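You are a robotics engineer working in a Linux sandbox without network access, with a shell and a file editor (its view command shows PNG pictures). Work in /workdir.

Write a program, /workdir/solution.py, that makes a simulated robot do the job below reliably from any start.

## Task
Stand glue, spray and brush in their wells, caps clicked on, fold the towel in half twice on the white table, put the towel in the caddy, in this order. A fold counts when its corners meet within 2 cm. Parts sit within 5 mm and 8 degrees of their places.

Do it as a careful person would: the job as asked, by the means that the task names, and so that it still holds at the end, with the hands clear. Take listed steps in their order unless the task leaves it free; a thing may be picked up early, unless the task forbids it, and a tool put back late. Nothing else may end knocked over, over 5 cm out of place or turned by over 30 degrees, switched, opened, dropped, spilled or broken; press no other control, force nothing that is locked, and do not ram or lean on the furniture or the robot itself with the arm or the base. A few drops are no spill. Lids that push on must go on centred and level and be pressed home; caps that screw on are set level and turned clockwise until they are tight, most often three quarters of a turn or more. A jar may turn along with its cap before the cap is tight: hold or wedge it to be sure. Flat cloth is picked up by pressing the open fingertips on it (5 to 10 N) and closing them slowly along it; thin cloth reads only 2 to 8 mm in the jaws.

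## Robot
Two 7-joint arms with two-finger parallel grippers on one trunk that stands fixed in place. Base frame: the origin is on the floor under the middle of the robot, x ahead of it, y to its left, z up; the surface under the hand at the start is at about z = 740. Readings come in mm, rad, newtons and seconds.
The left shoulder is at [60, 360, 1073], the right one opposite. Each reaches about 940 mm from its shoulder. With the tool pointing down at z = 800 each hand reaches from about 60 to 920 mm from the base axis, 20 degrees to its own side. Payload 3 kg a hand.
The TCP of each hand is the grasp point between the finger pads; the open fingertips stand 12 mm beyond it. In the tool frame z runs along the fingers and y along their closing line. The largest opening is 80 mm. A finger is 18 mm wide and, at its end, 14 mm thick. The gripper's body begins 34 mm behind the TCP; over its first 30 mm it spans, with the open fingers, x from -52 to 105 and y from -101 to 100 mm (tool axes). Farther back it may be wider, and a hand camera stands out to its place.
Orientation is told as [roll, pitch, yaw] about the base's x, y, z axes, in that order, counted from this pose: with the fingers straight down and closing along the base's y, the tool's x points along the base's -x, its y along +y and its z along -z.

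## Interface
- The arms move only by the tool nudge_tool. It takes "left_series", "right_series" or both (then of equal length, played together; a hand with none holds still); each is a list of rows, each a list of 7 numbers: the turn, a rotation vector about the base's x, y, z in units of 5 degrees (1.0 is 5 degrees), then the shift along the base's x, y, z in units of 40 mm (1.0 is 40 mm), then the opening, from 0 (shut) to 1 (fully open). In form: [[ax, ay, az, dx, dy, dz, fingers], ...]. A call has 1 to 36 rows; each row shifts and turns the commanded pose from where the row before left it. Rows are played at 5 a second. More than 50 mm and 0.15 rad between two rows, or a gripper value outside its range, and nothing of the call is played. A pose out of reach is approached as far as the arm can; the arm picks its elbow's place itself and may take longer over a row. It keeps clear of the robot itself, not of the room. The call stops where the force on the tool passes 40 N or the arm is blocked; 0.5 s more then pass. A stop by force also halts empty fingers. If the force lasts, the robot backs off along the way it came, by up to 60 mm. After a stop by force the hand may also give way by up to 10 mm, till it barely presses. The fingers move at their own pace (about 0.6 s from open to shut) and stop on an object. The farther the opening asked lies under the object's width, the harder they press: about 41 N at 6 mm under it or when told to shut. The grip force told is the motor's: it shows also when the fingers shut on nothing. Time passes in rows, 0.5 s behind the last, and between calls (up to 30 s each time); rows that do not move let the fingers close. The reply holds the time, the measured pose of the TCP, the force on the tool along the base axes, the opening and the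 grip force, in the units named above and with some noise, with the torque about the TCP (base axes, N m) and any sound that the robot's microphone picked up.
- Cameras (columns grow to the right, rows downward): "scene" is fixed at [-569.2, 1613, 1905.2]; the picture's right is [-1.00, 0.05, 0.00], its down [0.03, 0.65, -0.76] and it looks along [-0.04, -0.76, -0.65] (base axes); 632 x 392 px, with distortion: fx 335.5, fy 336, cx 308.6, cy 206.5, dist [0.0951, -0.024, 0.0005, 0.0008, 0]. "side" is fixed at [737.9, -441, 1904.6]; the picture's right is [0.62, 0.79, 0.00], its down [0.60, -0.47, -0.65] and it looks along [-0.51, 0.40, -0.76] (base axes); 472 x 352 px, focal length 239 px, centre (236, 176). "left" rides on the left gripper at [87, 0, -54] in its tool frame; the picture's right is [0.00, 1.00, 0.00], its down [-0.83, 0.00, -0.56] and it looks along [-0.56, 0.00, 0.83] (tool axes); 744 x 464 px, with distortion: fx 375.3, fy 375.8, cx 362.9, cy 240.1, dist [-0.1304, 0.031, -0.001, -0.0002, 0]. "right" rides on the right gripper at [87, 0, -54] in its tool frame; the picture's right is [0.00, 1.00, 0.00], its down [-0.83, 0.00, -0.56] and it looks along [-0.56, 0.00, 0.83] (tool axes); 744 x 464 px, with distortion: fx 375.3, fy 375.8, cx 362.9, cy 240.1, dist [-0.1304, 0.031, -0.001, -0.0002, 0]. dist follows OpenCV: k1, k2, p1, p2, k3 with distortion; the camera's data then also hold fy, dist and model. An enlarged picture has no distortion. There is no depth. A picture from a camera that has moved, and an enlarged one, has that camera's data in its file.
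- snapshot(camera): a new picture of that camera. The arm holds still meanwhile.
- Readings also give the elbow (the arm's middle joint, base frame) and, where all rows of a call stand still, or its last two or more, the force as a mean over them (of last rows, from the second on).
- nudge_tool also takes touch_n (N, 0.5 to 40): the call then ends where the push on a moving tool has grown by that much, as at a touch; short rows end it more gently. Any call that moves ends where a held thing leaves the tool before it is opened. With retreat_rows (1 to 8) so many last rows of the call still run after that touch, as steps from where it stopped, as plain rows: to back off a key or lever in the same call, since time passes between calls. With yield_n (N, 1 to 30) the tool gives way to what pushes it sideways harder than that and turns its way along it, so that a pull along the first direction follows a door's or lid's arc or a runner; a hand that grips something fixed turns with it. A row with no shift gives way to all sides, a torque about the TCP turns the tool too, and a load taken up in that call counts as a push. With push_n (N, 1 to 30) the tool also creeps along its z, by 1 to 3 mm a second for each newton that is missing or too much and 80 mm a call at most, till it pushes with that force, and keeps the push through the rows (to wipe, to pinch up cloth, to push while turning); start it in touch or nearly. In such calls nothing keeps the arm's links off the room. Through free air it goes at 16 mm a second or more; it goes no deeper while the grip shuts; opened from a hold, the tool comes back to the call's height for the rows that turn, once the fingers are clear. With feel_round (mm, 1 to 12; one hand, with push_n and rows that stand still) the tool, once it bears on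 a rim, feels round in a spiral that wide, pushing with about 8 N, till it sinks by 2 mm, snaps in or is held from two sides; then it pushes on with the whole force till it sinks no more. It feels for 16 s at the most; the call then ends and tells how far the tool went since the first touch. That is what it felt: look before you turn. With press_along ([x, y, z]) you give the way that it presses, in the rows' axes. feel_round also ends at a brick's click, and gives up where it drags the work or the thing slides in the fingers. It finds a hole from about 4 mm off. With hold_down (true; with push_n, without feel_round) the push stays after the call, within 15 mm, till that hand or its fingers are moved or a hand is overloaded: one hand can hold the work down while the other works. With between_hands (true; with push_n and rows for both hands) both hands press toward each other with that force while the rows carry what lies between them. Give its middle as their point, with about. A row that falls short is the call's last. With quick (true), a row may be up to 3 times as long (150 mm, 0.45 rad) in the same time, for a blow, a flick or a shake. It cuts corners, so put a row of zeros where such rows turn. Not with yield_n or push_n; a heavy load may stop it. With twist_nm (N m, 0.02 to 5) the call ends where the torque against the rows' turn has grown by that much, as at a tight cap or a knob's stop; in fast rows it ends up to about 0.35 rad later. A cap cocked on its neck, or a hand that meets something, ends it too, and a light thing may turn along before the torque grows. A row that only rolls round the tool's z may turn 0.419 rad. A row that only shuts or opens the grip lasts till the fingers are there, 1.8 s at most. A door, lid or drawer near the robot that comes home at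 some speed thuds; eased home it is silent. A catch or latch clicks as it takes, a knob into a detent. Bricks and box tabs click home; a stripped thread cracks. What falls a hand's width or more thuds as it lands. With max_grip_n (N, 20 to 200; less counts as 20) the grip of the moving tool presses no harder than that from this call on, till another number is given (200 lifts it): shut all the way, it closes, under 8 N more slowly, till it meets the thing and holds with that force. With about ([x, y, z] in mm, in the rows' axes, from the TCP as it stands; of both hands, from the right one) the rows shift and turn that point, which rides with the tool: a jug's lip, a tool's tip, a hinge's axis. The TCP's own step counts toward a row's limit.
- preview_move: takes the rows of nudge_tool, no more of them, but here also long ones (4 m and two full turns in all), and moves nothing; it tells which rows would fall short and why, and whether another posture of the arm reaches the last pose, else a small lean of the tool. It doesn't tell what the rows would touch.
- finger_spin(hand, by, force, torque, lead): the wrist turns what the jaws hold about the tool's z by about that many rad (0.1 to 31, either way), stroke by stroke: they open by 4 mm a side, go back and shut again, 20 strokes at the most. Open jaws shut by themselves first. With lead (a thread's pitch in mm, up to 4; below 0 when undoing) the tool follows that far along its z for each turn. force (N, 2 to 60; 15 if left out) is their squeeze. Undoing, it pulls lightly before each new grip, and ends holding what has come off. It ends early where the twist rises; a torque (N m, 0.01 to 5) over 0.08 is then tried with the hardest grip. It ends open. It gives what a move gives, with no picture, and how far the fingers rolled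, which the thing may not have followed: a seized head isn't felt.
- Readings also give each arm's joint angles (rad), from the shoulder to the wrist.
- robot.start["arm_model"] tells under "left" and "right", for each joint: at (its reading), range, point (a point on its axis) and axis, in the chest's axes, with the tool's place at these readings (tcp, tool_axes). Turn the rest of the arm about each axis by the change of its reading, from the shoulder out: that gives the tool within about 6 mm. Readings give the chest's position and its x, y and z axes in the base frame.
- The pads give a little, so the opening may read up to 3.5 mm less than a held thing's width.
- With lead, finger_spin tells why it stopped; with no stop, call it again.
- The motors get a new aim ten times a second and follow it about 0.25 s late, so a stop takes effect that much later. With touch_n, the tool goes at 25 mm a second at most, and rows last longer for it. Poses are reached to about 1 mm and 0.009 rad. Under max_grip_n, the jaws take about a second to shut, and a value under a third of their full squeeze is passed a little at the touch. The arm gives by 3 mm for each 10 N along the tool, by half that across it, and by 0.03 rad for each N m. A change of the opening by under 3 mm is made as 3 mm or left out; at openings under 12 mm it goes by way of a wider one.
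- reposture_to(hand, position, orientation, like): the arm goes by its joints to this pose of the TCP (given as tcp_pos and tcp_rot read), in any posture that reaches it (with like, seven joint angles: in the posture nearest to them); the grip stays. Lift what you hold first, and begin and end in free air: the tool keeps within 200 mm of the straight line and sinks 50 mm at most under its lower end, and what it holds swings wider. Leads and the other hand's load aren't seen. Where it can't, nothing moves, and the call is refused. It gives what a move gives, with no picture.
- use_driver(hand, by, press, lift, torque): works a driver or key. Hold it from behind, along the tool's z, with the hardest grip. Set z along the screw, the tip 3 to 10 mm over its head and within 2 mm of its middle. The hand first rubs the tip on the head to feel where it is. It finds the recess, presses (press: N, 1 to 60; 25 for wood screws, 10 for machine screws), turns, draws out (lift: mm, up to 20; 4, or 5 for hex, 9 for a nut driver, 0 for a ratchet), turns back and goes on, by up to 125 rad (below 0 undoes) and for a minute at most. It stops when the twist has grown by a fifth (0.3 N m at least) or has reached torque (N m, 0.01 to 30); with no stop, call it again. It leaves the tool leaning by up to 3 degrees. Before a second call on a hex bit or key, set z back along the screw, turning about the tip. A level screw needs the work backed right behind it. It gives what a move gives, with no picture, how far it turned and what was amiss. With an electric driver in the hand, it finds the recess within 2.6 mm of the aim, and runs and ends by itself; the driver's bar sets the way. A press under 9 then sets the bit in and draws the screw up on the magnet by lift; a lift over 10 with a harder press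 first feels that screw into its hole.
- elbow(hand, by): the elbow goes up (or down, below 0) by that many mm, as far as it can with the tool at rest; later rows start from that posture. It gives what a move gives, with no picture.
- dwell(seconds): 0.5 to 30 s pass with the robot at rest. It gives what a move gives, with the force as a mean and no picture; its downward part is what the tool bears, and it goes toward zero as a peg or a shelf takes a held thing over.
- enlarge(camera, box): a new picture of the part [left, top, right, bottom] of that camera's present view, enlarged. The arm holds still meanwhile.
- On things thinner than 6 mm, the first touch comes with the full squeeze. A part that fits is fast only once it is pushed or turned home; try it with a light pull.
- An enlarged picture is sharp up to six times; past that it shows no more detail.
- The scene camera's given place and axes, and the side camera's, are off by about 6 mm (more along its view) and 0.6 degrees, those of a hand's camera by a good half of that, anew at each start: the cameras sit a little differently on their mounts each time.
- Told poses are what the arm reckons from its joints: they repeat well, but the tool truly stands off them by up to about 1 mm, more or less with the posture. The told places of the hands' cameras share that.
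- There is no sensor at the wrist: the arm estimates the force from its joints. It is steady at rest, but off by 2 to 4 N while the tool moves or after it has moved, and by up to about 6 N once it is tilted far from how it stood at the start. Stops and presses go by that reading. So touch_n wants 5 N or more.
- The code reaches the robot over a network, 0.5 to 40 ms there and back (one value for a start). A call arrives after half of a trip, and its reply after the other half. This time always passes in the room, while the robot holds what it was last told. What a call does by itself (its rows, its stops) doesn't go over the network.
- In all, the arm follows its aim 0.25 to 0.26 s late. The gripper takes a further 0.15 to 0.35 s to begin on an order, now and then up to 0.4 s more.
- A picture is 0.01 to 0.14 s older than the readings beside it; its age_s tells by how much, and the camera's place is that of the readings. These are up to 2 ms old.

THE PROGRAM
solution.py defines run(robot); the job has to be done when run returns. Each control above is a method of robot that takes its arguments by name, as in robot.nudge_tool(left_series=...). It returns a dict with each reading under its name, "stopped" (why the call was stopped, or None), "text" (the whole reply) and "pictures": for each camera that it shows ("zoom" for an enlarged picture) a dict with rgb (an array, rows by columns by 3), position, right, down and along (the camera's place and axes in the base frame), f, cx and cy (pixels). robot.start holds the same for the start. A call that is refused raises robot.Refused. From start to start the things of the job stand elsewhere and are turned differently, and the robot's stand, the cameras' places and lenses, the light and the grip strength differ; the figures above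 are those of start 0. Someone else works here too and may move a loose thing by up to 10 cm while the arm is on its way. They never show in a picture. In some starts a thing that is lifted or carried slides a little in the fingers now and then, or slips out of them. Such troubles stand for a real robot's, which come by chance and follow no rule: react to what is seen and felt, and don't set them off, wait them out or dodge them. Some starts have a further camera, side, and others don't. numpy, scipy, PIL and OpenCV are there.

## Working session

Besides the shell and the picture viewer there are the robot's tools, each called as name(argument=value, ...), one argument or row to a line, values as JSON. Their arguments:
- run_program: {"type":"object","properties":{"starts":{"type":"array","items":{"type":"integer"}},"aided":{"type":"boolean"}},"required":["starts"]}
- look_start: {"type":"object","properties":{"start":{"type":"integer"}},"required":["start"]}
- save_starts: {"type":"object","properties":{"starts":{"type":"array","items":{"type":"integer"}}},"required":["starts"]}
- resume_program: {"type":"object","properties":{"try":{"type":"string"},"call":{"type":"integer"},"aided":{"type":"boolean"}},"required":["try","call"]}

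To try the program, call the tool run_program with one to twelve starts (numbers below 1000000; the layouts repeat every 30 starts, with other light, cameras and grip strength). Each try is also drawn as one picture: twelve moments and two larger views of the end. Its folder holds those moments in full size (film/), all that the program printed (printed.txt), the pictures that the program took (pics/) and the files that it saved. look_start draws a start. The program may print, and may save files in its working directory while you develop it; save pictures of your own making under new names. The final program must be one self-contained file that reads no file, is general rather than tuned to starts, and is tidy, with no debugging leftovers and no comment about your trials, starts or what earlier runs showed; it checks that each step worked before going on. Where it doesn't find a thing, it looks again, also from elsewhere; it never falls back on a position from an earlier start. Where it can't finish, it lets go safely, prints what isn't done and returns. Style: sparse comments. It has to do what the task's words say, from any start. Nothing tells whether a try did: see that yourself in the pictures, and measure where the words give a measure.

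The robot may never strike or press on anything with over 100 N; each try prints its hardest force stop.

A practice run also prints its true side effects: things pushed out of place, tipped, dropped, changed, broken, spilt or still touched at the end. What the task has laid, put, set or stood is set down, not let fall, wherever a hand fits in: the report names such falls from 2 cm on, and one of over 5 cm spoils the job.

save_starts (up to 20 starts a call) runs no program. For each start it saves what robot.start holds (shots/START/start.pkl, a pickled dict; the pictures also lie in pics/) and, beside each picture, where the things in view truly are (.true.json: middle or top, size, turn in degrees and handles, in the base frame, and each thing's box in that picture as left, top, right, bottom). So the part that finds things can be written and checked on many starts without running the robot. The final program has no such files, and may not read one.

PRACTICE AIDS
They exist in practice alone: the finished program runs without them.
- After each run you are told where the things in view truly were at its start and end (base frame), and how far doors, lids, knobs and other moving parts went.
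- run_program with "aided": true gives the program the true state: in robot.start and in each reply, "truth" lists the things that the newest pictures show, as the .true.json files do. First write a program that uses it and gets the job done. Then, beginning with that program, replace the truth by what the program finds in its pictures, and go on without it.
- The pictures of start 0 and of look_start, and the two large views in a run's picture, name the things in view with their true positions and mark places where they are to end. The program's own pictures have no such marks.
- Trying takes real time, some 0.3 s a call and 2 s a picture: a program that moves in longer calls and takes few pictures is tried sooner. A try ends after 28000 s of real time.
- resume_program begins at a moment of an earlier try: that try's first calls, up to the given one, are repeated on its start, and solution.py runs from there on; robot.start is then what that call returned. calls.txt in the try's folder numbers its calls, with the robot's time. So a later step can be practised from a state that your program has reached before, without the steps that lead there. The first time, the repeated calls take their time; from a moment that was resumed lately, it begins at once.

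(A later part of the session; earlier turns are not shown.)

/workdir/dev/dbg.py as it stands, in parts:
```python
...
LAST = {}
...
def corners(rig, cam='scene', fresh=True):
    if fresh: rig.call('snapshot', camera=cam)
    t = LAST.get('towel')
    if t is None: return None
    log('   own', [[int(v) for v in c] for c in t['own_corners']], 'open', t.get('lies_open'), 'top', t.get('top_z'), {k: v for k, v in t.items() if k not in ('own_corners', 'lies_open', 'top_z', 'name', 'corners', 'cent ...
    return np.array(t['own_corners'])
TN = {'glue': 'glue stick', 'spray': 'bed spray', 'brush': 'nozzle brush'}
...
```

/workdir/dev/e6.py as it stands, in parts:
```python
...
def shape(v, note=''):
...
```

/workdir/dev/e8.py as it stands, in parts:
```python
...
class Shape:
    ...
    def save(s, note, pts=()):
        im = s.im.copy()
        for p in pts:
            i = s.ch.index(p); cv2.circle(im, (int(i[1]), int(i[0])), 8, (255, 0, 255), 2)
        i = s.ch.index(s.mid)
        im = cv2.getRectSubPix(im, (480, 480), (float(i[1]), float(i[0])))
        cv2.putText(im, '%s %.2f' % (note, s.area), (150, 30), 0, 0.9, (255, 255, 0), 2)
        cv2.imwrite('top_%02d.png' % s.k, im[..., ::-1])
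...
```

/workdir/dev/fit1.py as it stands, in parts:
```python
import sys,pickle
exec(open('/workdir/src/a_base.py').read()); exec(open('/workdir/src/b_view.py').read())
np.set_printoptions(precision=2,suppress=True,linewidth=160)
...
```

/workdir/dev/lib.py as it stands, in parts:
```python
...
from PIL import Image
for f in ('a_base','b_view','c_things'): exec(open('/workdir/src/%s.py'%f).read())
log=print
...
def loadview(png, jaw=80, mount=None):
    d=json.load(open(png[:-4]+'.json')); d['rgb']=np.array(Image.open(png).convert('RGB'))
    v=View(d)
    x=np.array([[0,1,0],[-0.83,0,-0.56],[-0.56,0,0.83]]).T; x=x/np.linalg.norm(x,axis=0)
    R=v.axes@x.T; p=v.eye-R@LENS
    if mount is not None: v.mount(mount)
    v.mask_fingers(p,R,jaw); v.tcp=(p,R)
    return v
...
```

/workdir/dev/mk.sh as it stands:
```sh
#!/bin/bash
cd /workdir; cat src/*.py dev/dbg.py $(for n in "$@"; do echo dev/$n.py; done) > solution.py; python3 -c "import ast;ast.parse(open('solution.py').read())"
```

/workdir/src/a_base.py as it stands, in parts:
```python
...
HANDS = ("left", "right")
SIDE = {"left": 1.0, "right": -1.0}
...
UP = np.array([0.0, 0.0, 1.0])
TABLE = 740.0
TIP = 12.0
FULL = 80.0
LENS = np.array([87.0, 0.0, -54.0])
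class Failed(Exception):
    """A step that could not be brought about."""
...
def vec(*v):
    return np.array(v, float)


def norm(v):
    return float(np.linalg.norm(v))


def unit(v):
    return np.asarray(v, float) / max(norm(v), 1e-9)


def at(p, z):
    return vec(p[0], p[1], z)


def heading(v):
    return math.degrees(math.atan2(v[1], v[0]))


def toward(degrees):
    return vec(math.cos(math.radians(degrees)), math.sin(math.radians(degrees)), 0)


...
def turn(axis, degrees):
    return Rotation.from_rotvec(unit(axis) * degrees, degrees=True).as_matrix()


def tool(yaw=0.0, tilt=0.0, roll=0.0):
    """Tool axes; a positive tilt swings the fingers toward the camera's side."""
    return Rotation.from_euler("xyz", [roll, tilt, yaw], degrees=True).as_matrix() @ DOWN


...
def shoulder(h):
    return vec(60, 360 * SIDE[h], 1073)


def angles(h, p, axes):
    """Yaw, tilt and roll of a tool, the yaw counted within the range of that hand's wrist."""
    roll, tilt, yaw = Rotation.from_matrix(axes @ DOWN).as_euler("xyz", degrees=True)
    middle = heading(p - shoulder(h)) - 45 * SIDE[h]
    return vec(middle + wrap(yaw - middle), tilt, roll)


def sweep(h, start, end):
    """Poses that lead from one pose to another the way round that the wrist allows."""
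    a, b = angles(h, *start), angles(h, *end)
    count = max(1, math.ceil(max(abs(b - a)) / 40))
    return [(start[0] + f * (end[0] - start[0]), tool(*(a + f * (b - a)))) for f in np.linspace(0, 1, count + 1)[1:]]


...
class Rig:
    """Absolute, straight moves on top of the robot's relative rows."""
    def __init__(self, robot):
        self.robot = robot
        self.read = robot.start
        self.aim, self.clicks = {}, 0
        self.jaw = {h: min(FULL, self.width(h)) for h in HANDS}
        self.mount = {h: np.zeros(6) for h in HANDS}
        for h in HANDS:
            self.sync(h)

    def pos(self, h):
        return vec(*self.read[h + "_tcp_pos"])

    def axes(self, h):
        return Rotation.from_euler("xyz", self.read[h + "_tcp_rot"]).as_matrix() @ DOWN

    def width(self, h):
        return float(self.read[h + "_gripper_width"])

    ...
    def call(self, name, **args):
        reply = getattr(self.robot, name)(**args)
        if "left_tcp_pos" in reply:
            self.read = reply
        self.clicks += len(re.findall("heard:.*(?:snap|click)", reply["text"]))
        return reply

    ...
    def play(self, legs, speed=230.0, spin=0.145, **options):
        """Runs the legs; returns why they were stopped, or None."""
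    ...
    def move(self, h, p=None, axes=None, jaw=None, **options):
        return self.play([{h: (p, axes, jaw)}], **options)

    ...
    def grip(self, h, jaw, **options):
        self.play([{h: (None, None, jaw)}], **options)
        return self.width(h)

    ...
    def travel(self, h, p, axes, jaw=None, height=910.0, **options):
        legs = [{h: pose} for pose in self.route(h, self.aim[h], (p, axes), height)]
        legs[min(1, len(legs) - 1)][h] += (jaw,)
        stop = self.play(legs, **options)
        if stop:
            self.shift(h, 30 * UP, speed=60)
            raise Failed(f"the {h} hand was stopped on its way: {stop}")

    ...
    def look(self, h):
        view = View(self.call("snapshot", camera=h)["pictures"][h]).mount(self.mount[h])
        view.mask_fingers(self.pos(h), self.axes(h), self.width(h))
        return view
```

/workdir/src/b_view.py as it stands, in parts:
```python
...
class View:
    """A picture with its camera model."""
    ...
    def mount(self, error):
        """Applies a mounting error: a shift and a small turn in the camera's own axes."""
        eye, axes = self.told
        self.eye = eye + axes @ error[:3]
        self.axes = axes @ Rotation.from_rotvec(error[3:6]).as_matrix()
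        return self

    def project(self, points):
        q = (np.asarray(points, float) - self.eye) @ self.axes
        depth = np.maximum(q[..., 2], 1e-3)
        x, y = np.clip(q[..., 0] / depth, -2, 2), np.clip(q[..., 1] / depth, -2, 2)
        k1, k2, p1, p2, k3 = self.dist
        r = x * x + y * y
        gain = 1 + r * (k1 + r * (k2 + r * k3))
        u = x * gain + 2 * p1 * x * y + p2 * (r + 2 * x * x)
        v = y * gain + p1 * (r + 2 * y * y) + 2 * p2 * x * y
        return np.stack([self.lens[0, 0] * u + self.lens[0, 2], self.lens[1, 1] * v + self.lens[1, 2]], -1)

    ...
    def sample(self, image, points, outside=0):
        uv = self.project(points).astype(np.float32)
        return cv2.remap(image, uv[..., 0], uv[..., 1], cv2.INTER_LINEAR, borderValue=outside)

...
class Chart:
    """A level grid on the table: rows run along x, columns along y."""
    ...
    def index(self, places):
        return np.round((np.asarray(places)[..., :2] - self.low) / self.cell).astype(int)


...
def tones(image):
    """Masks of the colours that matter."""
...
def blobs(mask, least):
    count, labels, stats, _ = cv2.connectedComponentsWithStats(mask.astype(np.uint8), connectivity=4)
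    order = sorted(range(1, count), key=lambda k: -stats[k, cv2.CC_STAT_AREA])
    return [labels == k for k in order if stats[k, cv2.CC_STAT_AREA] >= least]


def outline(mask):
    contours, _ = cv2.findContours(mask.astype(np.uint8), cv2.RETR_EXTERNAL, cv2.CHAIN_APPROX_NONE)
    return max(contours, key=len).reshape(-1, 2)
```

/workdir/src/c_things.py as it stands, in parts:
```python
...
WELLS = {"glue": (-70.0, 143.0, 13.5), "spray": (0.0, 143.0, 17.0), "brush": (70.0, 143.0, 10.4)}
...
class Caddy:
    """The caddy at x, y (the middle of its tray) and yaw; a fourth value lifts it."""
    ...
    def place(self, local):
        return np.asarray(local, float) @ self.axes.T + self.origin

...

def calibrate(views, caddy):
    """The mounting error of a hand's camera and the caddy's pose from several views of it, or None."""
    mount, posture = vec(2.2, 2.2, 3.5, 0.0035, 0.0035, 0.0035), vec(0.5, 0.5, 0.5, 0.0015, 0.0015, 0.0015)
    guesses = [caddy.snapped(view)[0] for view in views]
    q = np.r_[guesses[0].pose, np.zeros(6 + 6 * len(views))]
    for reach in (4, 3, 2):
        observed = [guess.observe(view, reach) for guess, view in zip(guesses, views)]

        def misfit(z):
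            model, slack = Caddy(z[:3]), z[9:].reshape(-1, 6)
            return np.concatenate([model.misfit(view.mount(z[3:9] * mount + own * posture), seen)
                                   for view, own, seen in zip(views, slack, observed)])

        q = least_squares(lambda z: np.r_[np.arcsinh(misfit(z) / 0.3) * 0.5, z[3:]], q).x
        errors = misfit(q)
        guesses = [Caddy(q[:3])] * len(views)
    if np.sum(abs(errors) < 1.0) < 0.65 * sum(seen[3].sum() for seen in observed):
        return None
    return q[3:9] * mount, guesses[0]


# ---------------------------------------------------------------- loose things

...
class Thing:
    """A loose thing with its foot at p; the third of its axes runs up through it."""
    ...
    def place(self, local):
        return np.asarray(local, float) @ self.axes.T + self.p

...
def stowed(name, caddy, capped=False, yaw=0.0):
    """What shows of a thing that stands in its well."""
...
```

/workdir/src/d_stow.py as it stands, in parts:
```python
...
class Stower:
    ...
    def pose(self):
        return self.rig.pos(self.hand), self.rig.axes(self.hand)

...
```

```bash
cd /workdir; cp -r src /tmp/src_old; mkdir -p dev/old; cp src/*.py dev/old/; python3 - <<'E'
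import re
a=open('src/a_base.py').read()
a=a.replace('''def sweep(h, start, end):''','''def stretch(h, p, axes):
    """How far the wrist has to be from the shoulder for this pose."""
    flange = p - 210 * axes[:, 2] - shoulder(h)
    along = flange @ axes[:, 2]
    return math.hypot(norm(flange - along * axes[:, 2]) - 88, along)


def within_reach(h, p, axes):
    middle = heading(p - shoulder(h)) - 45 * SIDE[h]
    return 195 < stretch(h, p, axes) < 692 and abs(angles(h, p, axes)[0] - middle) < 155


def sweep(h, start, end):''')
a=a.replace('''        self.mount = {h: np.zeros(6) for h in HANDS}
''','''        self.mount = {}
''')
a=a.replace('''        view = View(self.call("snapshot", camera=h)["pictures"][h]).mount(self.mount[h])
        view.mask_fingers''','''        view = View(self.call("snapshot", camera=h)["pictures"][h])
        if h not in self.mount and self.width(h) > FULL - 1:
            error = view.mounting(self.pos(h), self.axes(h))
            if error is not None:
                self.mount[h] = error
        view.mount(self.mount.get(h, np.zeros(6))).mask_fingers''')
open('src/a_base.py','w').write(a)
b=open('src/b_view.py').read()
b=b.replace('''    def project(self, points):''','''    def mounting(self, p, axes):
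        """The mounting error from the outline of the fully open pads, or None if that isn't clear."""
        own = np.array([(6.7, s * (40 + d), 11.4, 0, -1) for s in (-1, 1) for d in (2, 3.5, 5, 6.5, 8)]
                       + [(x, s * 40, z, -s, 0) for s in (-1, 1)
                          for x, z in ((-4.4, 11.4), (-5.6, 10.9), (-6.5, 10.2), (-7.1, 9.2), (-7.6, 8.1))])
        points, normals = p + own[:, :3] @ axes.T, own[:, 3:]
        spread = vec(2.2, 2.2, 4.2, 0.0035, 0.0035, 0.0035)
        light = np.log(self.image.max(2) + 0.05)

        def contrast(shift):
            pixels = self.mount(vec(*shift, 0, 0, 0)).project(points)
            inner, outer = (ndimage.map_coordinates(light, (pixels + d * normals).T[::-1], order=1) for d in (-5, 5))
            return np.minimum(outer - inner, 0.5).sum()

        shifts = itertools.product(range(-10, 11, 2), range(-10, 11, 2), range(-16, 17, 4))
        q = vec(*max(shifts, key=contrast), 0, 0, 0) / spread
        for reach in (8, 4):
            edges, found, _ = self.edges(self.mount(q * spread).project(points), normals, reach, rising=True)

            def misfit(z):
                return np.sum((self.mount(z * spread).project(points) - edges) * normals, 1)[found]

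            q = least_squares(lambda z: np.r_[2 * np.arcsinh(misfit(z)), z], q).x
        return q * spread if np.sum(abs(misfit(q)) < 0.8) >= 18 else None

    def project(self, points):''')
open('src/b_view.py','w').write(b)
c=open('src/c_things.py').read()
i=c.index('def calibrate(views, caddy):'); j=c.index('# ---------------------------------------------------------------- loose things')
c=c[:i]+c[j:]
open('src/c_things.py','w').write(c)
E
git -C /workdir status >/dev/null 2>&1 || (cd /workdir/src && git init -q . && git add . && git -c user.name=a -c user.email=a@b commit -qm "caddy part" && echo ok)
cat > /tmp/f.py <<'E'
exec(open('/workdir/dev/lib.py').read())
def bare_table(view, chart):
    light = cv2.GaussianBlur(np.log(view.image.mean(2) + 0.05), (0, 0), 1.2)
    slope = np.hypot(*np.gradient(light))
    smooth = (slope < 0.025) & view.tones["white"] & view.open
    return view.sample(smooth.astype(np.uint8), chart.points(TABLE))
out=[]
for s in (0,1,2,5,7,9,12,15):
    v=loadview(sorted(glob.glob(f'runs/011_start{s}/pics/*right.png'))[1])
    ch=Chart((150,-800),(1000,300),4.0)
    m=bare_table(v,ch); b=blobs(cv2.morphologyEx(m,cv2.MORPH_OPEN,np.ones((3,3))),1000)[0]
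    im=v.sample(v.rgb,ch.points(TABLE)).copy(); im[b]=im[b]//2+np.array([0,100,0],np.uint8); out.append(im)
Image.fromarray(np.vstack([np.hstack(out[:4]),np.hstack(out[4:])])).resize((1650,640)).save('view/a.png')
E
python3 /tmp/f.py
```

```text
bash: git: command not found
```

View /workdir/view/a.png

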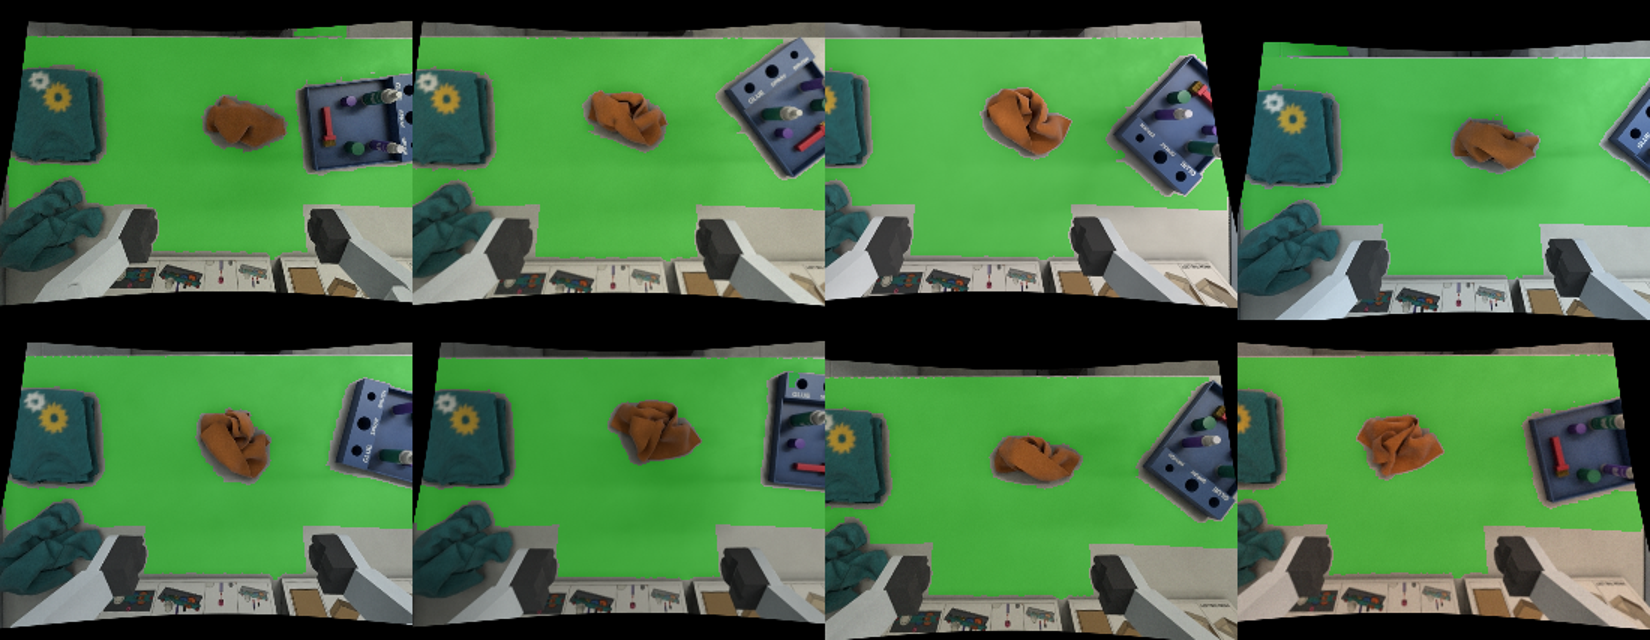

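```bash
cd /workdir; mv src/d_stow.py dev/old/d_stow_v1.py; cat > src/d_bench.py <<'E'


# ---------------------------------------------------------------- the table and what is on it

ORDER = ("glue", "spray", "brush", "glue cap", "spray cap")


def hand_points(opening):
    """Points on the skin of the fingers, gripper, camera and wrist, in the tool's axes."""
    near = opening / 2
    boxes = [(-32, 32, -101, 101, -105, -34), (-53, -30, -19, 19, -82, -43), (30, 105, -22, 22, -80, -40),
             (-50, 50, -50, 50, -260, -105)]
    for s in (-1, 1):
        boxes += [(-9, 9, s * near, s * (near + 14), -10, TIP), (-11, 11, s * near, s * (near + 27), -34, -10)]
    points = []
    for box in boxes:
        lines = [np.linspace(a, b, 2 + int(abs(b - a) / 14)) for a, b in zip(box[::2], box[1::2])]
        grid = np.stack(np.meshgrid(*lines, indexing="ij"), -1)
        skin = np.ones(grid.shape[:3], bool)
        skin[1:-1, 1:-1, 1:-1] = False
        points.append(grid[skin])
    return np.vstack(points)


def table_limits(view):
    """The table's near edge and where other things begin on its far and right sides, or None."""
    light = cv2.GaussianBlur(np.log(view.image.mean(2) + 0.05), (0, 0), 1.2)
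    smooth = cv2.erode(((np.hypot(*np.gradient(light)) < 0.025) & view.tones["white"] & view.open).astype(np.uint8), None)
    chart = Chart(view.eye[:2] - (350, 600), view.eye[:2] + (550, 300), 4.0)
    level = chart.points(TABLE)
    found = blobs(cv2.morphologyEx(view.sample(smooth, level), cv2.MORPH_OPEN, np.ones((3, 3))), 10000)
    if not found:
        return None
    bare = found[0]
    ahead = np.where(bare, chart.x, np.nan)[:, (abs(chart.y[0] - view.eye[1]) < 80) & bare.any(0)]
    near, far = np.median(np.nanmin(ahead, 0)) - 5, np.median(np.nanmax(ahead, 0)) + 5
    towel = ndimage.binary_dilation(view.sample(view.tones["orange"].astype(np.uint8), level), iterations=8)
    taken = ndimage.binary_opening(~bare & ~towel, iterations=3) & (abs(chart.x - near - 220) < 180)
    right = chart.y[taken & (chart.y < view.eye[1] - 120)].max(initial=chart.y.min())
    return (near, far, right) if far - near > 450 else None


class Bench:
    """What is known of the table, the caddy and its things."""

    def __init__(self, rig):
        self.rig, self.caddy = rig, None
        self.near = self.far = self.right = None
        self.done, self.loose = set(), {}

    def standing(self):
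        return {name: stowed(name, self.caddy, name + " cap" in self.done) for name in WELLS if name in self.done}

    def things(self, but=None):
        return [thing for name, thing in (self.standing() | self.loose).items() if name != but]

    def headroom(self, points, things, margin=3.0):
        """How far the points stay above whatever is under them."""
        under = np.maximum.reduce([self.caddy.level(points, margin), 825 * (points[:, 1] < self.right + margin),
                                   np.minimum(TABLE + 1.4 * (points[:, 0] + margin - self.far), 1015)])
        low = points[:, 2] < 900
        if things and low.any():
            discs = np.vstack([thing.discs() for thing in things])
            over = np.linalg.norm(points[low, None, :2] - discs[:, :2], axis=2) < discs[:, 3] + margin + 5
            under[low] = np.maximum(under[low], (over * discs[:, 2]).max(1))
        return float((points[:, 2] - under).min())

    def room(self, pose, opening, things, margin=3.0):
        return self.headroom(pose[0] + hand_points(opening) @ pose[1].T, things, margin)

    def overlook(self, h, p, height, yaw):
        """A picture from straight above a place."""
        axes = tool(yaw, 25)
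        self.rig.travel(h, at(p, TABLE + height) - axes @ LENS, axes, FULL, height=880)
        return self.rig.look(h)

    def measure_table(self):
        for x, y in ((490, -230), (450, -300), (560, -150)):
            limits = table_limits(self.overlook("right", (x, y), 580, 0))
            if limits:
                self.near, self.far, self.right = limits
                return
        raise Failed("the table was not found")
E
cat > src/f_towel.py <<'E'


# ---------------------------------------------------------------- the towel

WIDTH = 305.0
PRESS = 751.0


class Sheet:
    """The towel's outline on the table, counter-clockwise."""

    def __init__(self, chart, blob, whole):
        self.whole, self.area = whole, blob.sum() * chart.cell ** 2
        self.middle = at(chart.place(np.argwhere(blob).mean(0)[::-1])[0], 0)
        pixels = outline(blob)
        self.border, self.polygon = (np.pad(chart.place(p), ((0, 0), (0, 1)))
                                     for p in (pixels, cv2.approxPolyDP(pixels, 5, True)))
        ahead = np.roll(self.polygon, -1, 0) - self.polygon
        behind = np.roll(self.polygon, 1, 0) - self.polygon
        self.angles = np.array([(heading(b) - heading(a)) % 360 for a, b in zip(ahead, behind)])
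        self.box = np.pad(cv2.boxPoints(cv2.minAreaRect(self.border[:, :2].astype(np.float32))), ((0, 0), (0, 1))).astype(float)
        self.sides = sorted(norm(self.box[k] - self.box[1]) for k in (0, 2))
        self.corners = np.array([self.border[np.argmax(self.border @ (b - self.box.mean(0)))] for b in self.box])

    def open(self):
        return (self.area > 0.93 * np.prod(self.sides) and self.sides[0] > 0.93 * WIDTH
                and np.linalg.norm(self.box - self.corners, axis=1).max() < 20)

    def inward(self, tip, reach=40):
        return unit(self.border[np.linalg.norm(self.border - tip, axis=1) < reach].mean(0) - tip)


def find_sheet(view, far):
    chart = Chart(view.eye[:2] - 400, (min(view.eye[0] + 400, far), view.eye[1] + 400), 1.0)
    level = chart.points(TABLE + 2)
    orange = view.sample(255 * (view.tones["orange"] & view.open).astype(np.uint8), level) > 127
    found = blobs(cv2.morphologyEx(orange.astype(np.uint8), cv2.MORPH_CLOSE, np.ones((3, 3))), 6000)
    if not found:
        return None
    unseen = ndimage.binary_dilation(view.sample(view.open.astype(np.uint8), level) == 0, iterations=4)
    return Sheet(chart, ndimage.binary_fill_holes(found[0]), not (unseen & found[0]).any())


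def nip_axes(out, side, tilt=0.0, dip=3.0):
    """Fingers closing across an edge that faces `out`, the outer one lower, the camera to the left (1) or right (-1)."""
    return turn(np.cross(UP, out), dip) @ tool(heading(out) - 90 * side, tilt)


class Folder:
    def __init__(self, bench):
        self.bench, self.rig = bench, bench.rig
        self.place, self.missed = vec(bench.near + 220, -230, 0), []
        self.start = max(bench.near + 15, 335)
        self.lane = next((y for y in range(-90, -300, -5) if self.lane_fits(y)), -300)

    # ------------------------------------------------------------ room and reach

    def fits(self, h, p, axes, opening=44):
        skin = hand_points(opening)
        points = p + skin @ axes.T
        fingers = skin[:, 2] > -12
        return (within_reach(h, p, axes) and self.bench.caddy.level(points[fingers], 8).max() == TABLE
                and self.bench.headroom(points[~fingers], self.bench.things(), 10) > 5)

    def lane_fits(self, y):
        """Whether the open towel and the left hand at its side stay clear of the caddy."""
        side = np.linspace((self.start - 20, y + WIDTH / 2, PRESS), (self.start + WIDTH + 40, y + WIDTH / 2, PRESS), 14)
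        return self.bench.caddy.level(side, 22).max() == TABLE and all(
            self.bench.room((p + (0, 10, 12), tool(-90)), 44, self.bench.things(), 15) > 5 for p in side)

    def pair(self, middle, across, span, z, tilts, dip=0.0):
        """Poses of both hands on an edge; `across` points from the right hand to the left one."""
        return {h: (at(middle + SIDE[h] * across * span / 2, z), nip_axes(np.cross(across, UP), SIDE[h], tilts[h], dip))
                for h in HANDS}

    def leaning(self, middle, across, span):
        """The least outward lean that keeps the wrists apart and the hands within reach, or None."""
        least = np.clip((250 - span) / 8, 0, 17)
        for extra in (0, 6, 12, 18):
            tilts = {"left": -min(least + extra, 20), "right": -least}
            if all(self.fits(h, *pose) for h, pose in self.pair(middle, across, span, PRESS + 2, tilts).items()):
                return tilts
        return None

    # ------------------------------------------------------------ looking and gripping

    def stand_by(self, h):
        p = vec(430, 280, 1000) if h == "left" else vec(450, -480, 980)
        if norm(self.rig.aim[h][0] - p) > 5:
            self.rig.travel(h, p, tool(-90 * SIDE[h]), FULL, height=930)

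    def look(self, height=500):
        self.stand_by("left")
        around = itertools.cycle([(0, 0, 0), (0, -200, 0), (0, 200, 0)])
        for attempt in range(5):
            p = np.clip(self.place, (400, -450, 0), (620, 50, 0))
            view = self.bench.overlook("right", p, min(height + 60 * attempt, 600), 90 - 45 * (attempt % 3))
            sheet = find_sheet(view, self.bench.far)
            self.place = sheet.middle if sheet else vec(self.bench.near + 220, -230, 0) + next(around)
            if sheet and sheet.whole:
                draw_sheet(self.rig, view, sheet)
                return sheet
        raise Failed("the towel was not found")

    def nip(self, poses, jaw=40):
        """Presses the open fingertips on the cloth and shuts them; tells whether every hand holds it."""
        rig = self.rig
        for h in reversed(list(poses)):
            rig.travel(h, at(poses[h][0], 800), poses[h][1], jaw, height=900 if h == "left" else 850)
        rig.play([{h: (p + 9 * UP, axes) for h, (p, axes) in poses.items()}], speed=150)
        rig.play([{h: (p + rig.aim[h][0] - rig.pos(h),) for h, (p, _) in poses.items()}], speed=25)
        rig.play([{h: (None, None, 0) for h in poses}], max_grip_n=40)
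        rig.play([{h: (rig.aim[h][0] + 3 * UP,) for h in poses}, {**{h: () for h in poses}, "rows": 2}])
        return all(rig.width(h) > 0.8 for h in poses)

    def let_go(self, hands, jaw=30, away=(0, 0, 0)):
        rig = self.rig
        rig.play([{h: (None, None, jaw) for h in hands}])
        rig.play([{h: (at(rig.aim[h][0] + away, max(rig.aim[h][0][2], 810)),) for h in hands}], speed=120)

    # ------------------------------------------------------------ spreading

    def drape(self, poses, length, end):
        """Lifts the cloth clear and draws it out away from the robot; poses(x, z) gives the hands."""
        top = TABLE + length + 45
        x = end - length - 25
        path = [(max(x + 60, 390), top - 20), (x, top), (x, top), (x + 50, top - 65), (end - 55, 790), (end - 25, 770), (end, 762)]
        legs = [poses(*point) for point in path]
        legs[2]["rows"] = 3
        return self.rig.play(legs, speed=200)

    def by_tip(self, sheet):
        """Hangs the towel from one tip, which leaves a true corner trailing."""
        def worth(k):
            tip, angle = sheet.polygon[k], sheet.angles[k]
            return (norm(tip - sheet.middle) / 200 + math.exp(-((angle - 88) / 20) ** 2) - 2 * (angle > 160)
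                    - sum(norm(tip - p) < 25 for p in self.missed) - (tip[0] > self.start + 330))

        for k in sorted(range(len(sheet.polygon)), key=worth, reverse=True):
            tip = sheet.polygon[k]
            out = -sheet.inward(tip)
            p = at(tip - 14 * out, PRESS)
            grips = [nip_axes(turn(UP, a) @ out, side) for a in (0, -30, 30) for side in (-1, 1)]
            grips = [axes for axes in grips if self.fits("right", p, axes)]
            if grips:
                mark('one', [p])
                axes = min(grips[:2], key=lambda axes: abs(angles("right", p, axes)[0] - 50))
                if not self.nip({"right": (p, axes)}):
                    self.missed.append(tip)
                    return self.let_go(["right"])
                end, y = min(self.start + 440, self.bench.far - 85), self.lane
                self.rig.move("right", at(p, 900))
                self.rig.play([{"right": pose} for pose in sweep("right", self.rig.aim["right"], (vec(420, y, 1080), tool(90)))])
                self.drape(lambda x, z: {"right": (vec(x, y, z), tool(90))}, 400, end)
                self.place, self.missed = vec(end - 210, y, 0), []
                return self.let_go(["right"])
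        raise Failed("no part of the towel can be gripped")

    def edges(self, sheet):
        """Grips on straight stretches of the outline that begin at a true corner, the most promising first."""
        square = np.exp(-((sheet.angles - 90) / 16) ** 2)
        found = []
        for i, j in zip(range(len(square)), np.roll(range(len(square)), -1)):
            i, j = sorted((i, j), key=lambda k: sheet.polygon[k][1])
            a, b = sheet.polygon[i], sheet.polygon[j]
            length, across = norm(b - a), unit(b - a)
            if not 145 < length < WIDTH + 20 or across[1] < 0.55:
                continue
            out = np.cross(across, UP) * np.sign(np.cross(across, UP) @ (a - sheet.middle))
            entire = length > WIDTH - 25
            margins = [15 if entire or square[k] > 0.4 else 24 for k in (i, j)]
            a, b = a + margins[0] * across - 6 * out, b - margins[1] * across - 6 * out
            worth = max(square[i], square[j]) * length / WIDTH + square[i] * square[j] * entire
            worth *= (1 if out[0] < 0 or entire else 0.4) * 0.4 ** sum(norm((a + b) / 2 - p) < 25 for p in self.missed)
            tilts = self.leaning((a + b) / 2, across, norm(b - a))
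            log('  edge', a[:2].round(), b[:2].round(), round(worth, 2), tilts)
            if tilts and worth > 0.25:
                found.append((worth, (a + b) / 2, across, norm(b - a), tilts, np.sign(out[0])))
        return [grip[1:] for grip in sorted(found, key=lambda grip: -grip[0])]

    def by_edge(self, middle, across, span, tilts, facing):
        rig = self.rig
        poses = self.pair(middle, across, span, PRESS, tilts, 3 * facing)
        mark('two', [p for p, _ in poses.values()])
        if not self.nip({h: (p - 0.1 * tilts[h] * UP, axes) for h, (p, axes) in poses.items()}):
            self.missed.append(middle)
            return self.let_go(HANDS)
        end = self.start + WIDTH - 25 + (40 if span < WIDTH - 60 else 0)
        y = self.lane + max(0, (WIDTH - 30 - span) / 2 - 30)
        later = self.leaning(vec(end, y, 0), toward(90), span) or {"left": -20, "right": tilts["right"]}
        rig.play([self.pair(middle, across, span, 800, tilts), self.pair(vec(430, y, 0), toward(90), span, 960, later)], spin=0.1)
        self.drape(lambda x, z: self.pair(vec(x, y, 0), toward(90), span, z, later), 290, end)
        self.place, self.missed = vec(end - 135, y, 0), []
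        self.let_go(HANDS)

    def spread(self):
        for _ in range(10):
            sheet = self.look()
            if sheet.open():
                return sheet
            grips = self.edges(sheet) if sheet.area > 0.36 * WIDTH ** 2 else []
            self.by_edge(*grips[0]) if grips else self.by_tip(sheet)
        raise Failed("the towel could not be spread out")
E
cat > dev/tw2.py <<'E'
SH = {'k': 0}
def draw_sheet(rig, view, sheet):
    ch = Chart(sheet.middle[:2] - 250, sheet.middle[:2] + 250, 1.0)
    im = view.sample(view.rgb, ch.points(742)).copy()
    def ix(p): i = ch.index(p); return int(i[1]), int(i[0])
    for p, a in zip(sheet.polygon, sheet.angles):
        cv2.circle(im, ix(p), 3, (0, 255, 0), 2); cv2.putText(im, '%d' % a, (ix(p)[0] - 40, ix(p)[1] + 15), 0, 0.6, (0, 120, 0), 2)
    c = corners(rig, fresh=False)
    for k, q in enumerate(c if c is not None else ()):
        cv2.circle(im, ix(q), 4, (0, 0, 255), 2); cv2.putText(im, '%d:%d' % (k, q[2] - 740), (ix(q)[0] + 5, ix(q)[1]), 0, 0.6, (0, 0, 255), 2)
    cv2.putText(im, '%.2f %dx%d' % (sheet.area / WIDTH ** 2, *sheet.sides), (270, 490), 0, 0.8, (255, 255, 0), 2)
    SH.update(im=im, ix=ix, k=SH['k'] + 1); mark('', [])
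    log('SHEET', SH['k'], 'area %.2f' % (sheet.area / WIDTH ** 2), np.round(sheet.sides), sheet.middle[:2].round(), np.linalg.norm(sheet.box - sheet.corners, axis=1).round())
def mark(note, pts):
    for p in pts: cv2.circle(SH['im'], SH['ix'](p), 8, (255, 0, 255), 2)
    cv2.putText(SH['im'], note, (10, 490), 0, 0.8, (255, 255, 0), 2)
    cv2.imwrite('top_%02d.jpg' % SH['k'], SH['im'][..., ::-1])
    if note: log('ACT', note)
def true_bench(g):
    b = Bench(g)
    for t in g.robot.start['truth']: LAST[t['name'] + ('T' if 'top' in t else '')] = t
    if 'caddyT' not in LAST or 'white tableT' not in LAST: g.call('snapshot', camera='scene')
    c = LAST['caddyT']; b.caddy = Caddy((*c['top'][:2], c['yaw']))
    for n in ('glue', 'spray'):
        t = LAST.get(TN[n])
        if t: b.loose[n] = Thing(n, at(t['centre'], 744))
    b.done = {'glue', 'spray', 'brush', 'glue cap', 'spray cap'}; b.loose = {k + '_': v for k, v in b.loose.items()}
    return b
E
cat > dev/e22.py <<'E'
def run(robot):
    g = Rig(robot); b = true_bench(g)
    g.travel('left', vec(430, 280, 1000), tool(-90), FULL, height=930); g.look('left')
    b.measure_table(); log('LIMITS', np.round([b.near, b.far, b.right]), LAST['white tableT']['top'], {h: e.round(1)[:3] for h, e in g.mount.items()})
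    f = Folder(b); log('LANE', f.lane, f.start)
    try: f.spread(); log('FLAT')
    except Failed as e: log('FAILED', e)
E
sed -i "s/for f in ('a_base','b_view','c_things')/for f in ('a_base','b_view','c_things','d_bench','f_towel')/" dev/lib.py
cat > /tmp/f.py <<'E'
exec(open('/workdir/dev/lib.py').read())
for s in (0,1,2,5,7,9,12,15):
    v=loadview(sorted(glob.glob(f'runs/011_start{s}/pics/*right.png'))[1])
    t=time.time(); L=table_limits(v); sh=find_sheet(v,L[1]); print(s,np.round(L),sh.area,sh.angles.round(),sh.whole,time.time()-t)
E
python3 /tmp/f.py; dev/mk.sh tw2 e22
```

```text
0 [ 248.  818. -516.] 17154.0 [152. 103. 218. 122. 209. 138. 101. 110. 202. 139. 230.  86. 234. 117.] True 0.1313626766204834
1 [ 248.  834. -577.] 18926.0 [134.  98. 203. 147. 204. 162. 126. 128. 239. 103. 148. 129. 258. 122. 162. 222. 115.] True 0.11774468421936035
2 [ 248.  834. -674.] 23927.0 [139. 128. 163. 145. 152. 153.  93. 145. 271. 152. 155. 142. 142.] True 0.09537363052368164
5 [ 302.  880. -520.] 17843.0 [157.  95. 212. 128. 221. 126. 101. 223.  65. 246. 143. 163. 120. 160.] True 0.08653593063354492
7 [ 244.  822. -520.] 21734.0 [126. 150. 142. 165. 152. 114. 140. 224. 104. 113. 287. 146. 228.  82. 120. 226.] True 0.08705949783325195
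9 [ 248.  834. -528.] 23765.0 [ 88. 218. 209. 127. 125. 154.  89. 153. 143. 277. 123. 151. 137. 233. 110.] True 0.09604072570800781
12 [ 302.  884. -620.] 18281.0 [151. 127. 151. 213. 166. 153. 136. 114. 148. 144. 143. 308. 148. 138. 129. 152.] True 0.08464360237121582
15 [ 242.  820. -669.] 22530.0 [135. 130.  94. 227. 114. 229.  98. 162.  88. 126. 247. 149.] True 0.08870744705200195
```

run_program(
  starts=[0,1,2,3,8,9,13,18],
  aided=true,
)

```text
start 0: the program ran to its end; ended at 220 s after 118 calls; force stops 0; side effects: none; picture: runs/030_start0/film.png
truly, at the start (base frame, mm): glue stick middle [535.0, 191.0, 786.0], turned 7.0 degrees; bed spray middle [413.0, 177.0, 792.0], turned 7.0 degrees; nozzle brush middle [487.0, 67.0, 752.0], turned 97.0 degrees; glue cap middle [421.0, 117.0, 757.0], turned 7.0 degrees; spray cap middle [542.0, 132.0, 760.0], turned 7.0 degrees; towel middle [480.0, -156.0, 765.0], its own corners [[434.0, -187.0, 760.0], [498.0, -250.0, 758.0], [407.0, -207.0, 741.0], [508.0, -67.0, 741.0]], 18% lying open; white table top [646.0, -183.0, 740.0], turned -90.0 degrees; caddy top [480.0, 129.0, 744.0], turned 7.0 degrees; caddy middle [476.0, 159.0, 756.0], turned 7.0 degrees; box leaflet middle [935.0, 157.0, 873.0], turned -90.0 degrees; fan carrier middle [636.0, 639.0, 764.0], turned 0.0 degrees
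truly, at the end (base frame, mm): glue stick middle [535.0, 191.0, 786.0], turned 7.0 degrees; bed spray middle [413.0, 177.0, 792.0], turned 7.0 degrees; nozzle brush middle [487.0, 67.0, 752.0], turned 97.0 degrees; glue cap middle [421.0, 117.0, 757.0], turned 7.0 degrees; spray cap middle [542.0, 132.0, 760.0], turned 7.0 degrees; towel middle [574.0, -203.0, 755.0], its own corners [[497.0, -217.0, 744.0], [516.0, -183.0, 741.0], [497.0, -145.0, 745.0], [743.0, -176.0, 755.0]], 31% lying open; white table top [646.0, -183.0, 740.0], turned -90.0 degrees; caddy top [480.0, 129.0, 744.0], turned 7.0 degrees; winder leaflet middle [935.0, -293.0, 873.0], turned -90.0 degrees; caddy middle [476.0, 159.0, 756.0], turned 7.0 degrees; box leaflet middle [935.0, 157.0, 873.0], turned -90.0 degrees

start 1: the program ran to its end; ended at 219 s after 122 calls; force stops 1, the hardest at 45 N; side effects: none; picture: runs/030_start1/film.png
truly, at the start (base frame, mm): glue stick middle [380.0, 237.0, 786.0], turned 127.0 degrees; bed spray middle [453.0, 139.0, 792.0], turned 127.0 degrees; nozzle brush middle [512.0, 257.0, 752.0], turned -143.0 degrees; glue cap middle [501.0, 175.0, 757.0], turned 127.0 degrees; spray cap middle [428.0, 273.0, 760.0], turned 127.0 degrees; towel middle [453.0, -236.0, 766.0], its own corners [[401.0, -241.0, 749.0], [463.0, -329.0, 748.0], [393.0, -293.0, 767.0], [478.0, -121.0, 741.0]], 20% lying open; white table top [646.0, -233.0, 740.0], turned -90.0 degrees; caddy top [461.0, 220.0, 744.0], turned 127.0 degrees; fan carrier middle [636.0, 589.0, 764.0], turned 0.0 degrees; caddy middle [437.0, 202.0, 756.0], turned 127.0 degrees
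truly, at the end (base frame, mm): glue stick middle [380.0, 237.0, 786.0], turned 127.0 degrees; bed spray middle [453.0, 139.0, 792.0], turned 127.0 degrees; nozzle brush middle [512.0, 257.0, 752.0], turned -143.0 degrees; glue cap middle [501.0, 175.0, 757.0], turned 127.0 degrees; spray cap middle [428.0, 273.0, 760.0], turned 127.0 degrees; towel middle [596.0, -229.0, 750.0], its own corners [[429.0, -177.0, 741.0], [535.0, -194.0, 755.0], [758.0, -227.0, 762.0], [499.0, -307.0, 741.0]], 37% lying open; white table top [646.0, -233.0, 740.0], turned -90.0 degrees; caddy top [461.0, 220.0, 744.0], turned 127.0 degrees; caddy middle [437.0, 202.0, 756.0], turned 127.0 degrees

start 2: the program ran to its end; ended at 227 s after 122 calls; force stops 1, the hardest at 42 N; side effects: none; picture: runs/030_start2/film.png
truly, at the start (base frame, mm): glue stick middle [455.0, 82.0, 786.0], turned -133.0 degrees; bed spray middle [538.0, 171.0, 792.0], turned -133.0 degrees; nozzle brush middle [412.0, 208.0, 752.0], turned -43.0 degrees; glue cap middle [495.0, 212.0, 757.0], turned -133.0 degrees; spray cap middle [411.0, 123.0, 760.0], turned -133.0 degrees; towel middle [454.0, -276.0, 763.0], its own corners [[396.0, -277.0, 752.0], [459.0, -368.0, 749.0], [410.0, -301.0, 795.0], [470.0, -143.0, 741.0]], 25% lying open; white table top [646.0, -333.0, 740.0], turned -90.0 degrees; caddy top [457.0, 165.0, 744.0], turned -133.0 degrees; caddy middle [479.0, 144.0, 756.0], turned -133.0 degrees; fan carrier middle [636.0, 489.0, 764.0], turned 0.0 degrees; winder leaflet middle [935.0, -443.0, 873.0], turned -90.0 degrees; box leaflet middle [935.0, 7.0, 873.0], turned -90.0 degrees
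truly, at the end (base frame, mm): glue stick middle [455.0, 82.0, 786.0], turned -133.0 degrees; bed spray middle [538.0, 171.0, 792.0], turned -133.0 degrees; nozzle brush middle [412.0, 208.0, 752.0], turned -43.0 degrees; glue cap middle [495.0, 212.0, 757.0], turned -133.0 degrees; spray cap middle [411.0, 123.0, 760.0], turned -133.0 degrees; towel middle [547.0, -318.0, 750.0], its own corners [[762.0, -289.0, 741.0], [527.0, -307.0, 743.0], [345.0, -332.0, 741.0], [497.0, -264.0, 742.0]], 38% lying open; white table top [646.0, -333.0, 740.0], turned -90.0 degrees; caddy top [457.0, 165.0, 744.0], turned -133.0 degrees; caddy middle [479.0, 144.0, 756.0], turned -133.0 degrees; fan carrier middle [636.0, 489.0, 764.0], turned 0.0 degrees

start 3: the program ran to its end; ended at 227 s after 121 calls; force stops 0; side effects: none; picture: runs/030_start3/film.png
truly, at the start (base frame, mm): glue stick middle [478.0, 104.0, 786.0], turned 8.0 degrees; bed spray middle [357.0, 88.0, 792.0], turned 8.0 degrees; nozzle brush middle [432.0, -21.0, 752.0], turned 98.0 degrees; spray cap middle [486.0, 45.0, 760.0], turned 8.0 degrees; towel middle [467.0, -154.0, 767.0], its own corners [[417.0, -163.0, 741.0], [473.0, -250.0, 748.0], [400.0, -206.0, 777.0], [476.0, -37.0, 745.0]], 20% lying open; white table top [646.0, -233.0, 740.0], turned -90.0 degrees; caddy top [424.0, 41.0, 744.0], turned 8.0 degrees; caddy middle [420.0, 71.0, 756.0], turned 8.0 degrees; fan carrier middle [636.0, 589.0, 764.0], turned 0.0 degrees
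truly, at the end (base frame, mm): glue stick middle [478.0, 104.0, 786.0], turned 8.0 degrees; bed spray middle [357.0, 88.0, 792.0], turned 8.0 degrees; nozzle brush middle [432.0, -21.0, 752.0], turned 98.0 degrees; glue cap middle [365.0, 29.0, 757.0], turned 8.0 degrees; spray cap middle [486.0, 45.0, 760.0], turned 8.0 degrees; towel middle [595.0, -317.0, 750.0], its own corners [[714.0, -190.0, 755.0], [454.0, -333.0, 751.0], [430.0, -389.0, 741.0], [582.0, -239.0, 752.0]], 42% lying open; white table top [646.0, -233.0, 740.0], turned -90.0 degrees; caddy top [424.0, 41.0, 744.0], turned 8.0 degrees; winder leaflet middle [935.0, -343.0, 873.0], turned -90.0 degrees; caddy middle [420.0, 71.0, 756.0], turned 8.0 degrees; box leaflet middle [935.0, 107.0, 873.0], turned -90.0 degrees; teal t-shirt middle [750.0, -702.0, 775.0], its own corners (two of the hem, then the upper outer ends) [[775.0, -762.0, 741.0], [727.0, -711.0, 741.0], [761.0, -594.0, 741.0], [789.0, -678.0, 741.0]], the middle of its top edge [772.0, -686.0, 816.0], 17% lying open; fan carrier middle [636.0, 589.0, 764.0], turned 0.0 degrees

start 8: the program ran to its end; ended at 200 s after 118 calls; force stops 0; side effects: none; picture: runs/030_start8/film.png
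truly, at the start (base frame, mm): glue stick middle [691.0, 80.0, 786.0], turned 1.0 degrees; bed spray middle [569.0, 79.0, 792.0], turned 1.0 degrees; nozzle brush middle [629.0, -39.0, 752.0], turned 91.0 degrees; glue cap middle [569.0, 19.0, 757.0], turned 1.0 degrees; spray cap middle [691.0, 20.0, 760.0], turned 1.0 degrees; towel middle [586.0, -267.0, 765.0], its own corners [[542.0, -280.0, 743.0], [613.0, -358.0, 742.0], [523.0, -287.0, 752.0], [606.0, -137.0, 741.0]], 20% lying open; white table top [746.0, -283.0, 740.0], turned -90.0 degrees; caddy top [629.0, 24.0, 744.0], turned 1.0 degrees; caddy middle [629.0, 54.0, 756.0], turned 1.0 degrees; fan carrier middle [736.0, 539.0, 764.0], turned 0.0 degrees
truly, at the end (base frame, mm): glue stick middle [691.0, 80.0, 786.0], turned 1.0 degrees; bed spray middle [569.0, 79.0, 792.0], turned 1.0 degrees; nozzle brush middle [629.0, -39.0, 752.0], turned 91.0 degrees; glue cap middle [569.0, 19.0, 757.0], turned 1.0 degrees; spray cap middle [691.0, 20.0, 760.0], turned 1.0 degrees; towel middle [655.0, -267.0, 750.0], its own corners [[555.0, -376.0, 741.0], [537.0, -213.0, 743.0], [655.0, -301.0, 774.0], [787.0, -273.0, 742.0]], 46% lying open; white table top [746.0, -283.0, 740.0], turned -90.0 degrees; caddy top [629.0, 24.0, 744.0], turned 1.0 degrees; winder leaflet middle [1035.0, -393.0, 873.0], turned -90.0 degrees; caddy middle [629.0, 54.0, 756.0], turned 1.0 degrees; box leaflet middle [1035.0, 57.0, 873.0], turned -90.0 degrees

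start 9: the program ran to its end; ended at 235 s after 124 calls; force stops 0; side effects: none; picture: runs/030_start9/film.png
truly, at the start (base frame, mm): glue stick middle [428.0, 334.0, 786.0], turned 85.0 degrees; bed spray middle [416.0, 213.0, 792.0], turned 85.0 degrees; nozzle brush middle [539.0, 261.0, 752.0], turned 175.0 degrees; glue cap middle [476.0, 207.0, 757.0], turned 85.0 degrees; spray cap middle [488.0, 329.0, 760.0], turned 85.0 degrees; towel middle [431.0, -160.0, 764.0], its own corners [[383.0, -165.0, 742.0], [428.0, -270.0, 750.0], [426.0, -155.0, 794.0], [471.0, -30.0, 741.0]], 25% lying open; white table top [646.0, -183.0, 740.0], turned -90.0 degrees; caddy top [477.0, 267.0, 744.0], turned 85.0 degrees; caddy middle [447.0, 270.0, 756.0], turned 85.0 degrees; fan carrier middle [636.0, 639.0, 764.0], turned 0.0 degrees; winder leaflet middle [935.0, -293.0, 873.0], turned -90.0 degrees; box leaflet middle [935.0, 157.0, 873.0], turned -90.0 degrees
truly, at the end (base frame, mm): glue stick middle [428.0, 334.0, 786.0], turned 85.0 degrees; bed spray middle [416.0, 213.0, 792.0], turned 85.0 degrees; nozzle brush middle [539.0, 261.0, 752.0], turned 175.0 degrees; glue cap middle [476.0, 207.0, 757.0], turned 85.0 degrees; spray cap middle [488.0, 329.0, 760.0], turned 85.0 degrees; towel middle [582.0, -88.0, 751.0], its own corners [[391.0, -143.0, 747.0], [541.0, -51.0, 741.0], [769.0, -138.0, 748.0], [511.0, -102.0, 768.0]], 36% lying open; white table top [646.0, -183.0, 740.0], turned -90.0 degrees; caddy top [477.0, 267.0, 744.0], turned 85.0 degrees; caddy middle [447.0, 270.0, 756.0], turned 85.0 degrees; winder leaflet middle [935.0, -293.0, 873.0], turned -90.0 degrees; box leaflet middle [935.0, 157.0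, 873.0], turned -90.0 degrees

start 13: the program ran to its end; ended at 224 s after 124 calls; force stops 0; side effects: none; picture: runs/030_start13/film.png
truly, at the start (base frame, mm): glue stick middle [467.0, 252.0, 786.0], turned -21.0 degrees; bed spray middle [353.0, 296.0, 792.0], turned -21.0 degrees; nozzle brush middle [366.0, 164.0, 752.0], turned 69.0 degrees; glue cap middle [331.0, 240.0, 757.0], turned -21.0 degrees; spray cap middle [445.0, 196.0, 760.0], turned -21.0 degrees; towel middle [480.0, -170.0, 768.0], its own corners [[430.0, -198.0, 741.0], [503.0, -256.0, 760.0], [416.0, -216.0, 782.0], [475.0, -48.0, 741.0]], 18% lying open; white table top [646.0, -134.0, 740.0], turned -90.0 degrees; caddy top [389.0, 223.0, 744.0], turned -21.0 degrees; caddy middle [400.0, 251.0, 756.0], turned -21.0 degrees
truly, at the end (base frame, mm): glue stick middle [467.0, 252.0, 786.0], turned -21.0 degrees; bed spray middle [353.0, 296.0, 792.0], turned -21.0 degrees; nozzle brush middle [366.0, 164.0, 752.0], turned 69.0 degrees; glue cap middle [331.0, 240.0, 757.0], turned -21.0 degrees; spray cap middle [445.0, 196.0, 760.0], turned -21.0 degrees; towel middle [613.0, -121.0, 751.0], its own corners [[493.0, -205.0, 750.0], [488.0, -63.0, 741.0], [615.0, -212.0, 741.0], [726.0, -117.0, 774.0]], 37% lying open; white table top [646.0, -134.0, 740.0], turned -90.0 degrees; caddy top [389.0, 223.0, 744.0], turned -21.0 degrees; winder leaflet middle [935.0, -243.0, 873.0], turned -90.0 degrees; caddy middle [400.0, 251.0, 756.0], turned -21.0 degrees; box leaflet middle [935.0, 207.0, 873.0], turned -90.0 degrees

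start 18: the program ran to its end; ended at 241 s after 124 calls; force stops 0; side effects: none; picture: runs/030_start18/film.png
truly, at the start (base frame, mm): glue stick middle [571.0, 126.0, 786.0], turned 75.0 degrees; bed spray middle [541.0, 7.0, 792.0], turned 75.0 degrees; nozzle brush middle [670.0, 35.0, 752.0], turned 165.0 degrees; glue cap middle [599.0, -8.0, 757.0], turned 75.0 degrees; spray cap middle [629.0, 110.0, 760.0], turned 75.0 degrees; towel middle [586.0, -317.0, 765.0], its own corners [[543.0, -330.0, 743.0], [613.0, -408.0, 742.0], [523.0, -337.0, 752.0], [606.0, -187.0, 741.0]], 20% lying open; white table top [746.0, -333.0, 740.0], turned -90.0 degrees; caddy top [609.0, 52.0, 744.0], turned 75.0 degrees; caddy middle [580.0, 59.0, 756.0], turned 75.0 degrees; fan carrier middle [736.0, 489.0, 764.0], turned 0.0 degrees
truly, at the end (base frame, mm): glue stick middle [571.0, 126.0, 786.0], turned 75.0 degrees; bed spray middle [541.0, 7.0, 792.0], turned 75.0 degrees; nozzle brush middle [670.0, 35.0, 752.0], turned 165.0 degrees; glue cap middle [599.0, -8.0, 757.0], turned 75.0 degrees; spray cap middle [629.0, 110.0, 760.0], turned 75.0 degrees; towel middle [651.0, -298.0, 753.0], its own corners [[608.0, -300.0, 741.0], [826.0, -305.0, 743.0], [670.0, -312.0, 741.0], [509.0, -242.0, 769.0]], 41% lying open; white table top [746.0, -333.0, 740.0], turned -90.0 degrees; caddy top [609.0, 52.0, 744.0], turned 75.0 degrees; winder leaflet middle [1035.0, -443.0, 873.0], turned -90.0 degrees; caddy middle [580.0, 59.0, 756.0], turned 75.0 degrees; box leaflet middle [1035.0, 7.0, 873.0], turned -90.0 degrees; fan carrier middle [736.0, 489.0, 764.0], turned 0.0 degrees
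```

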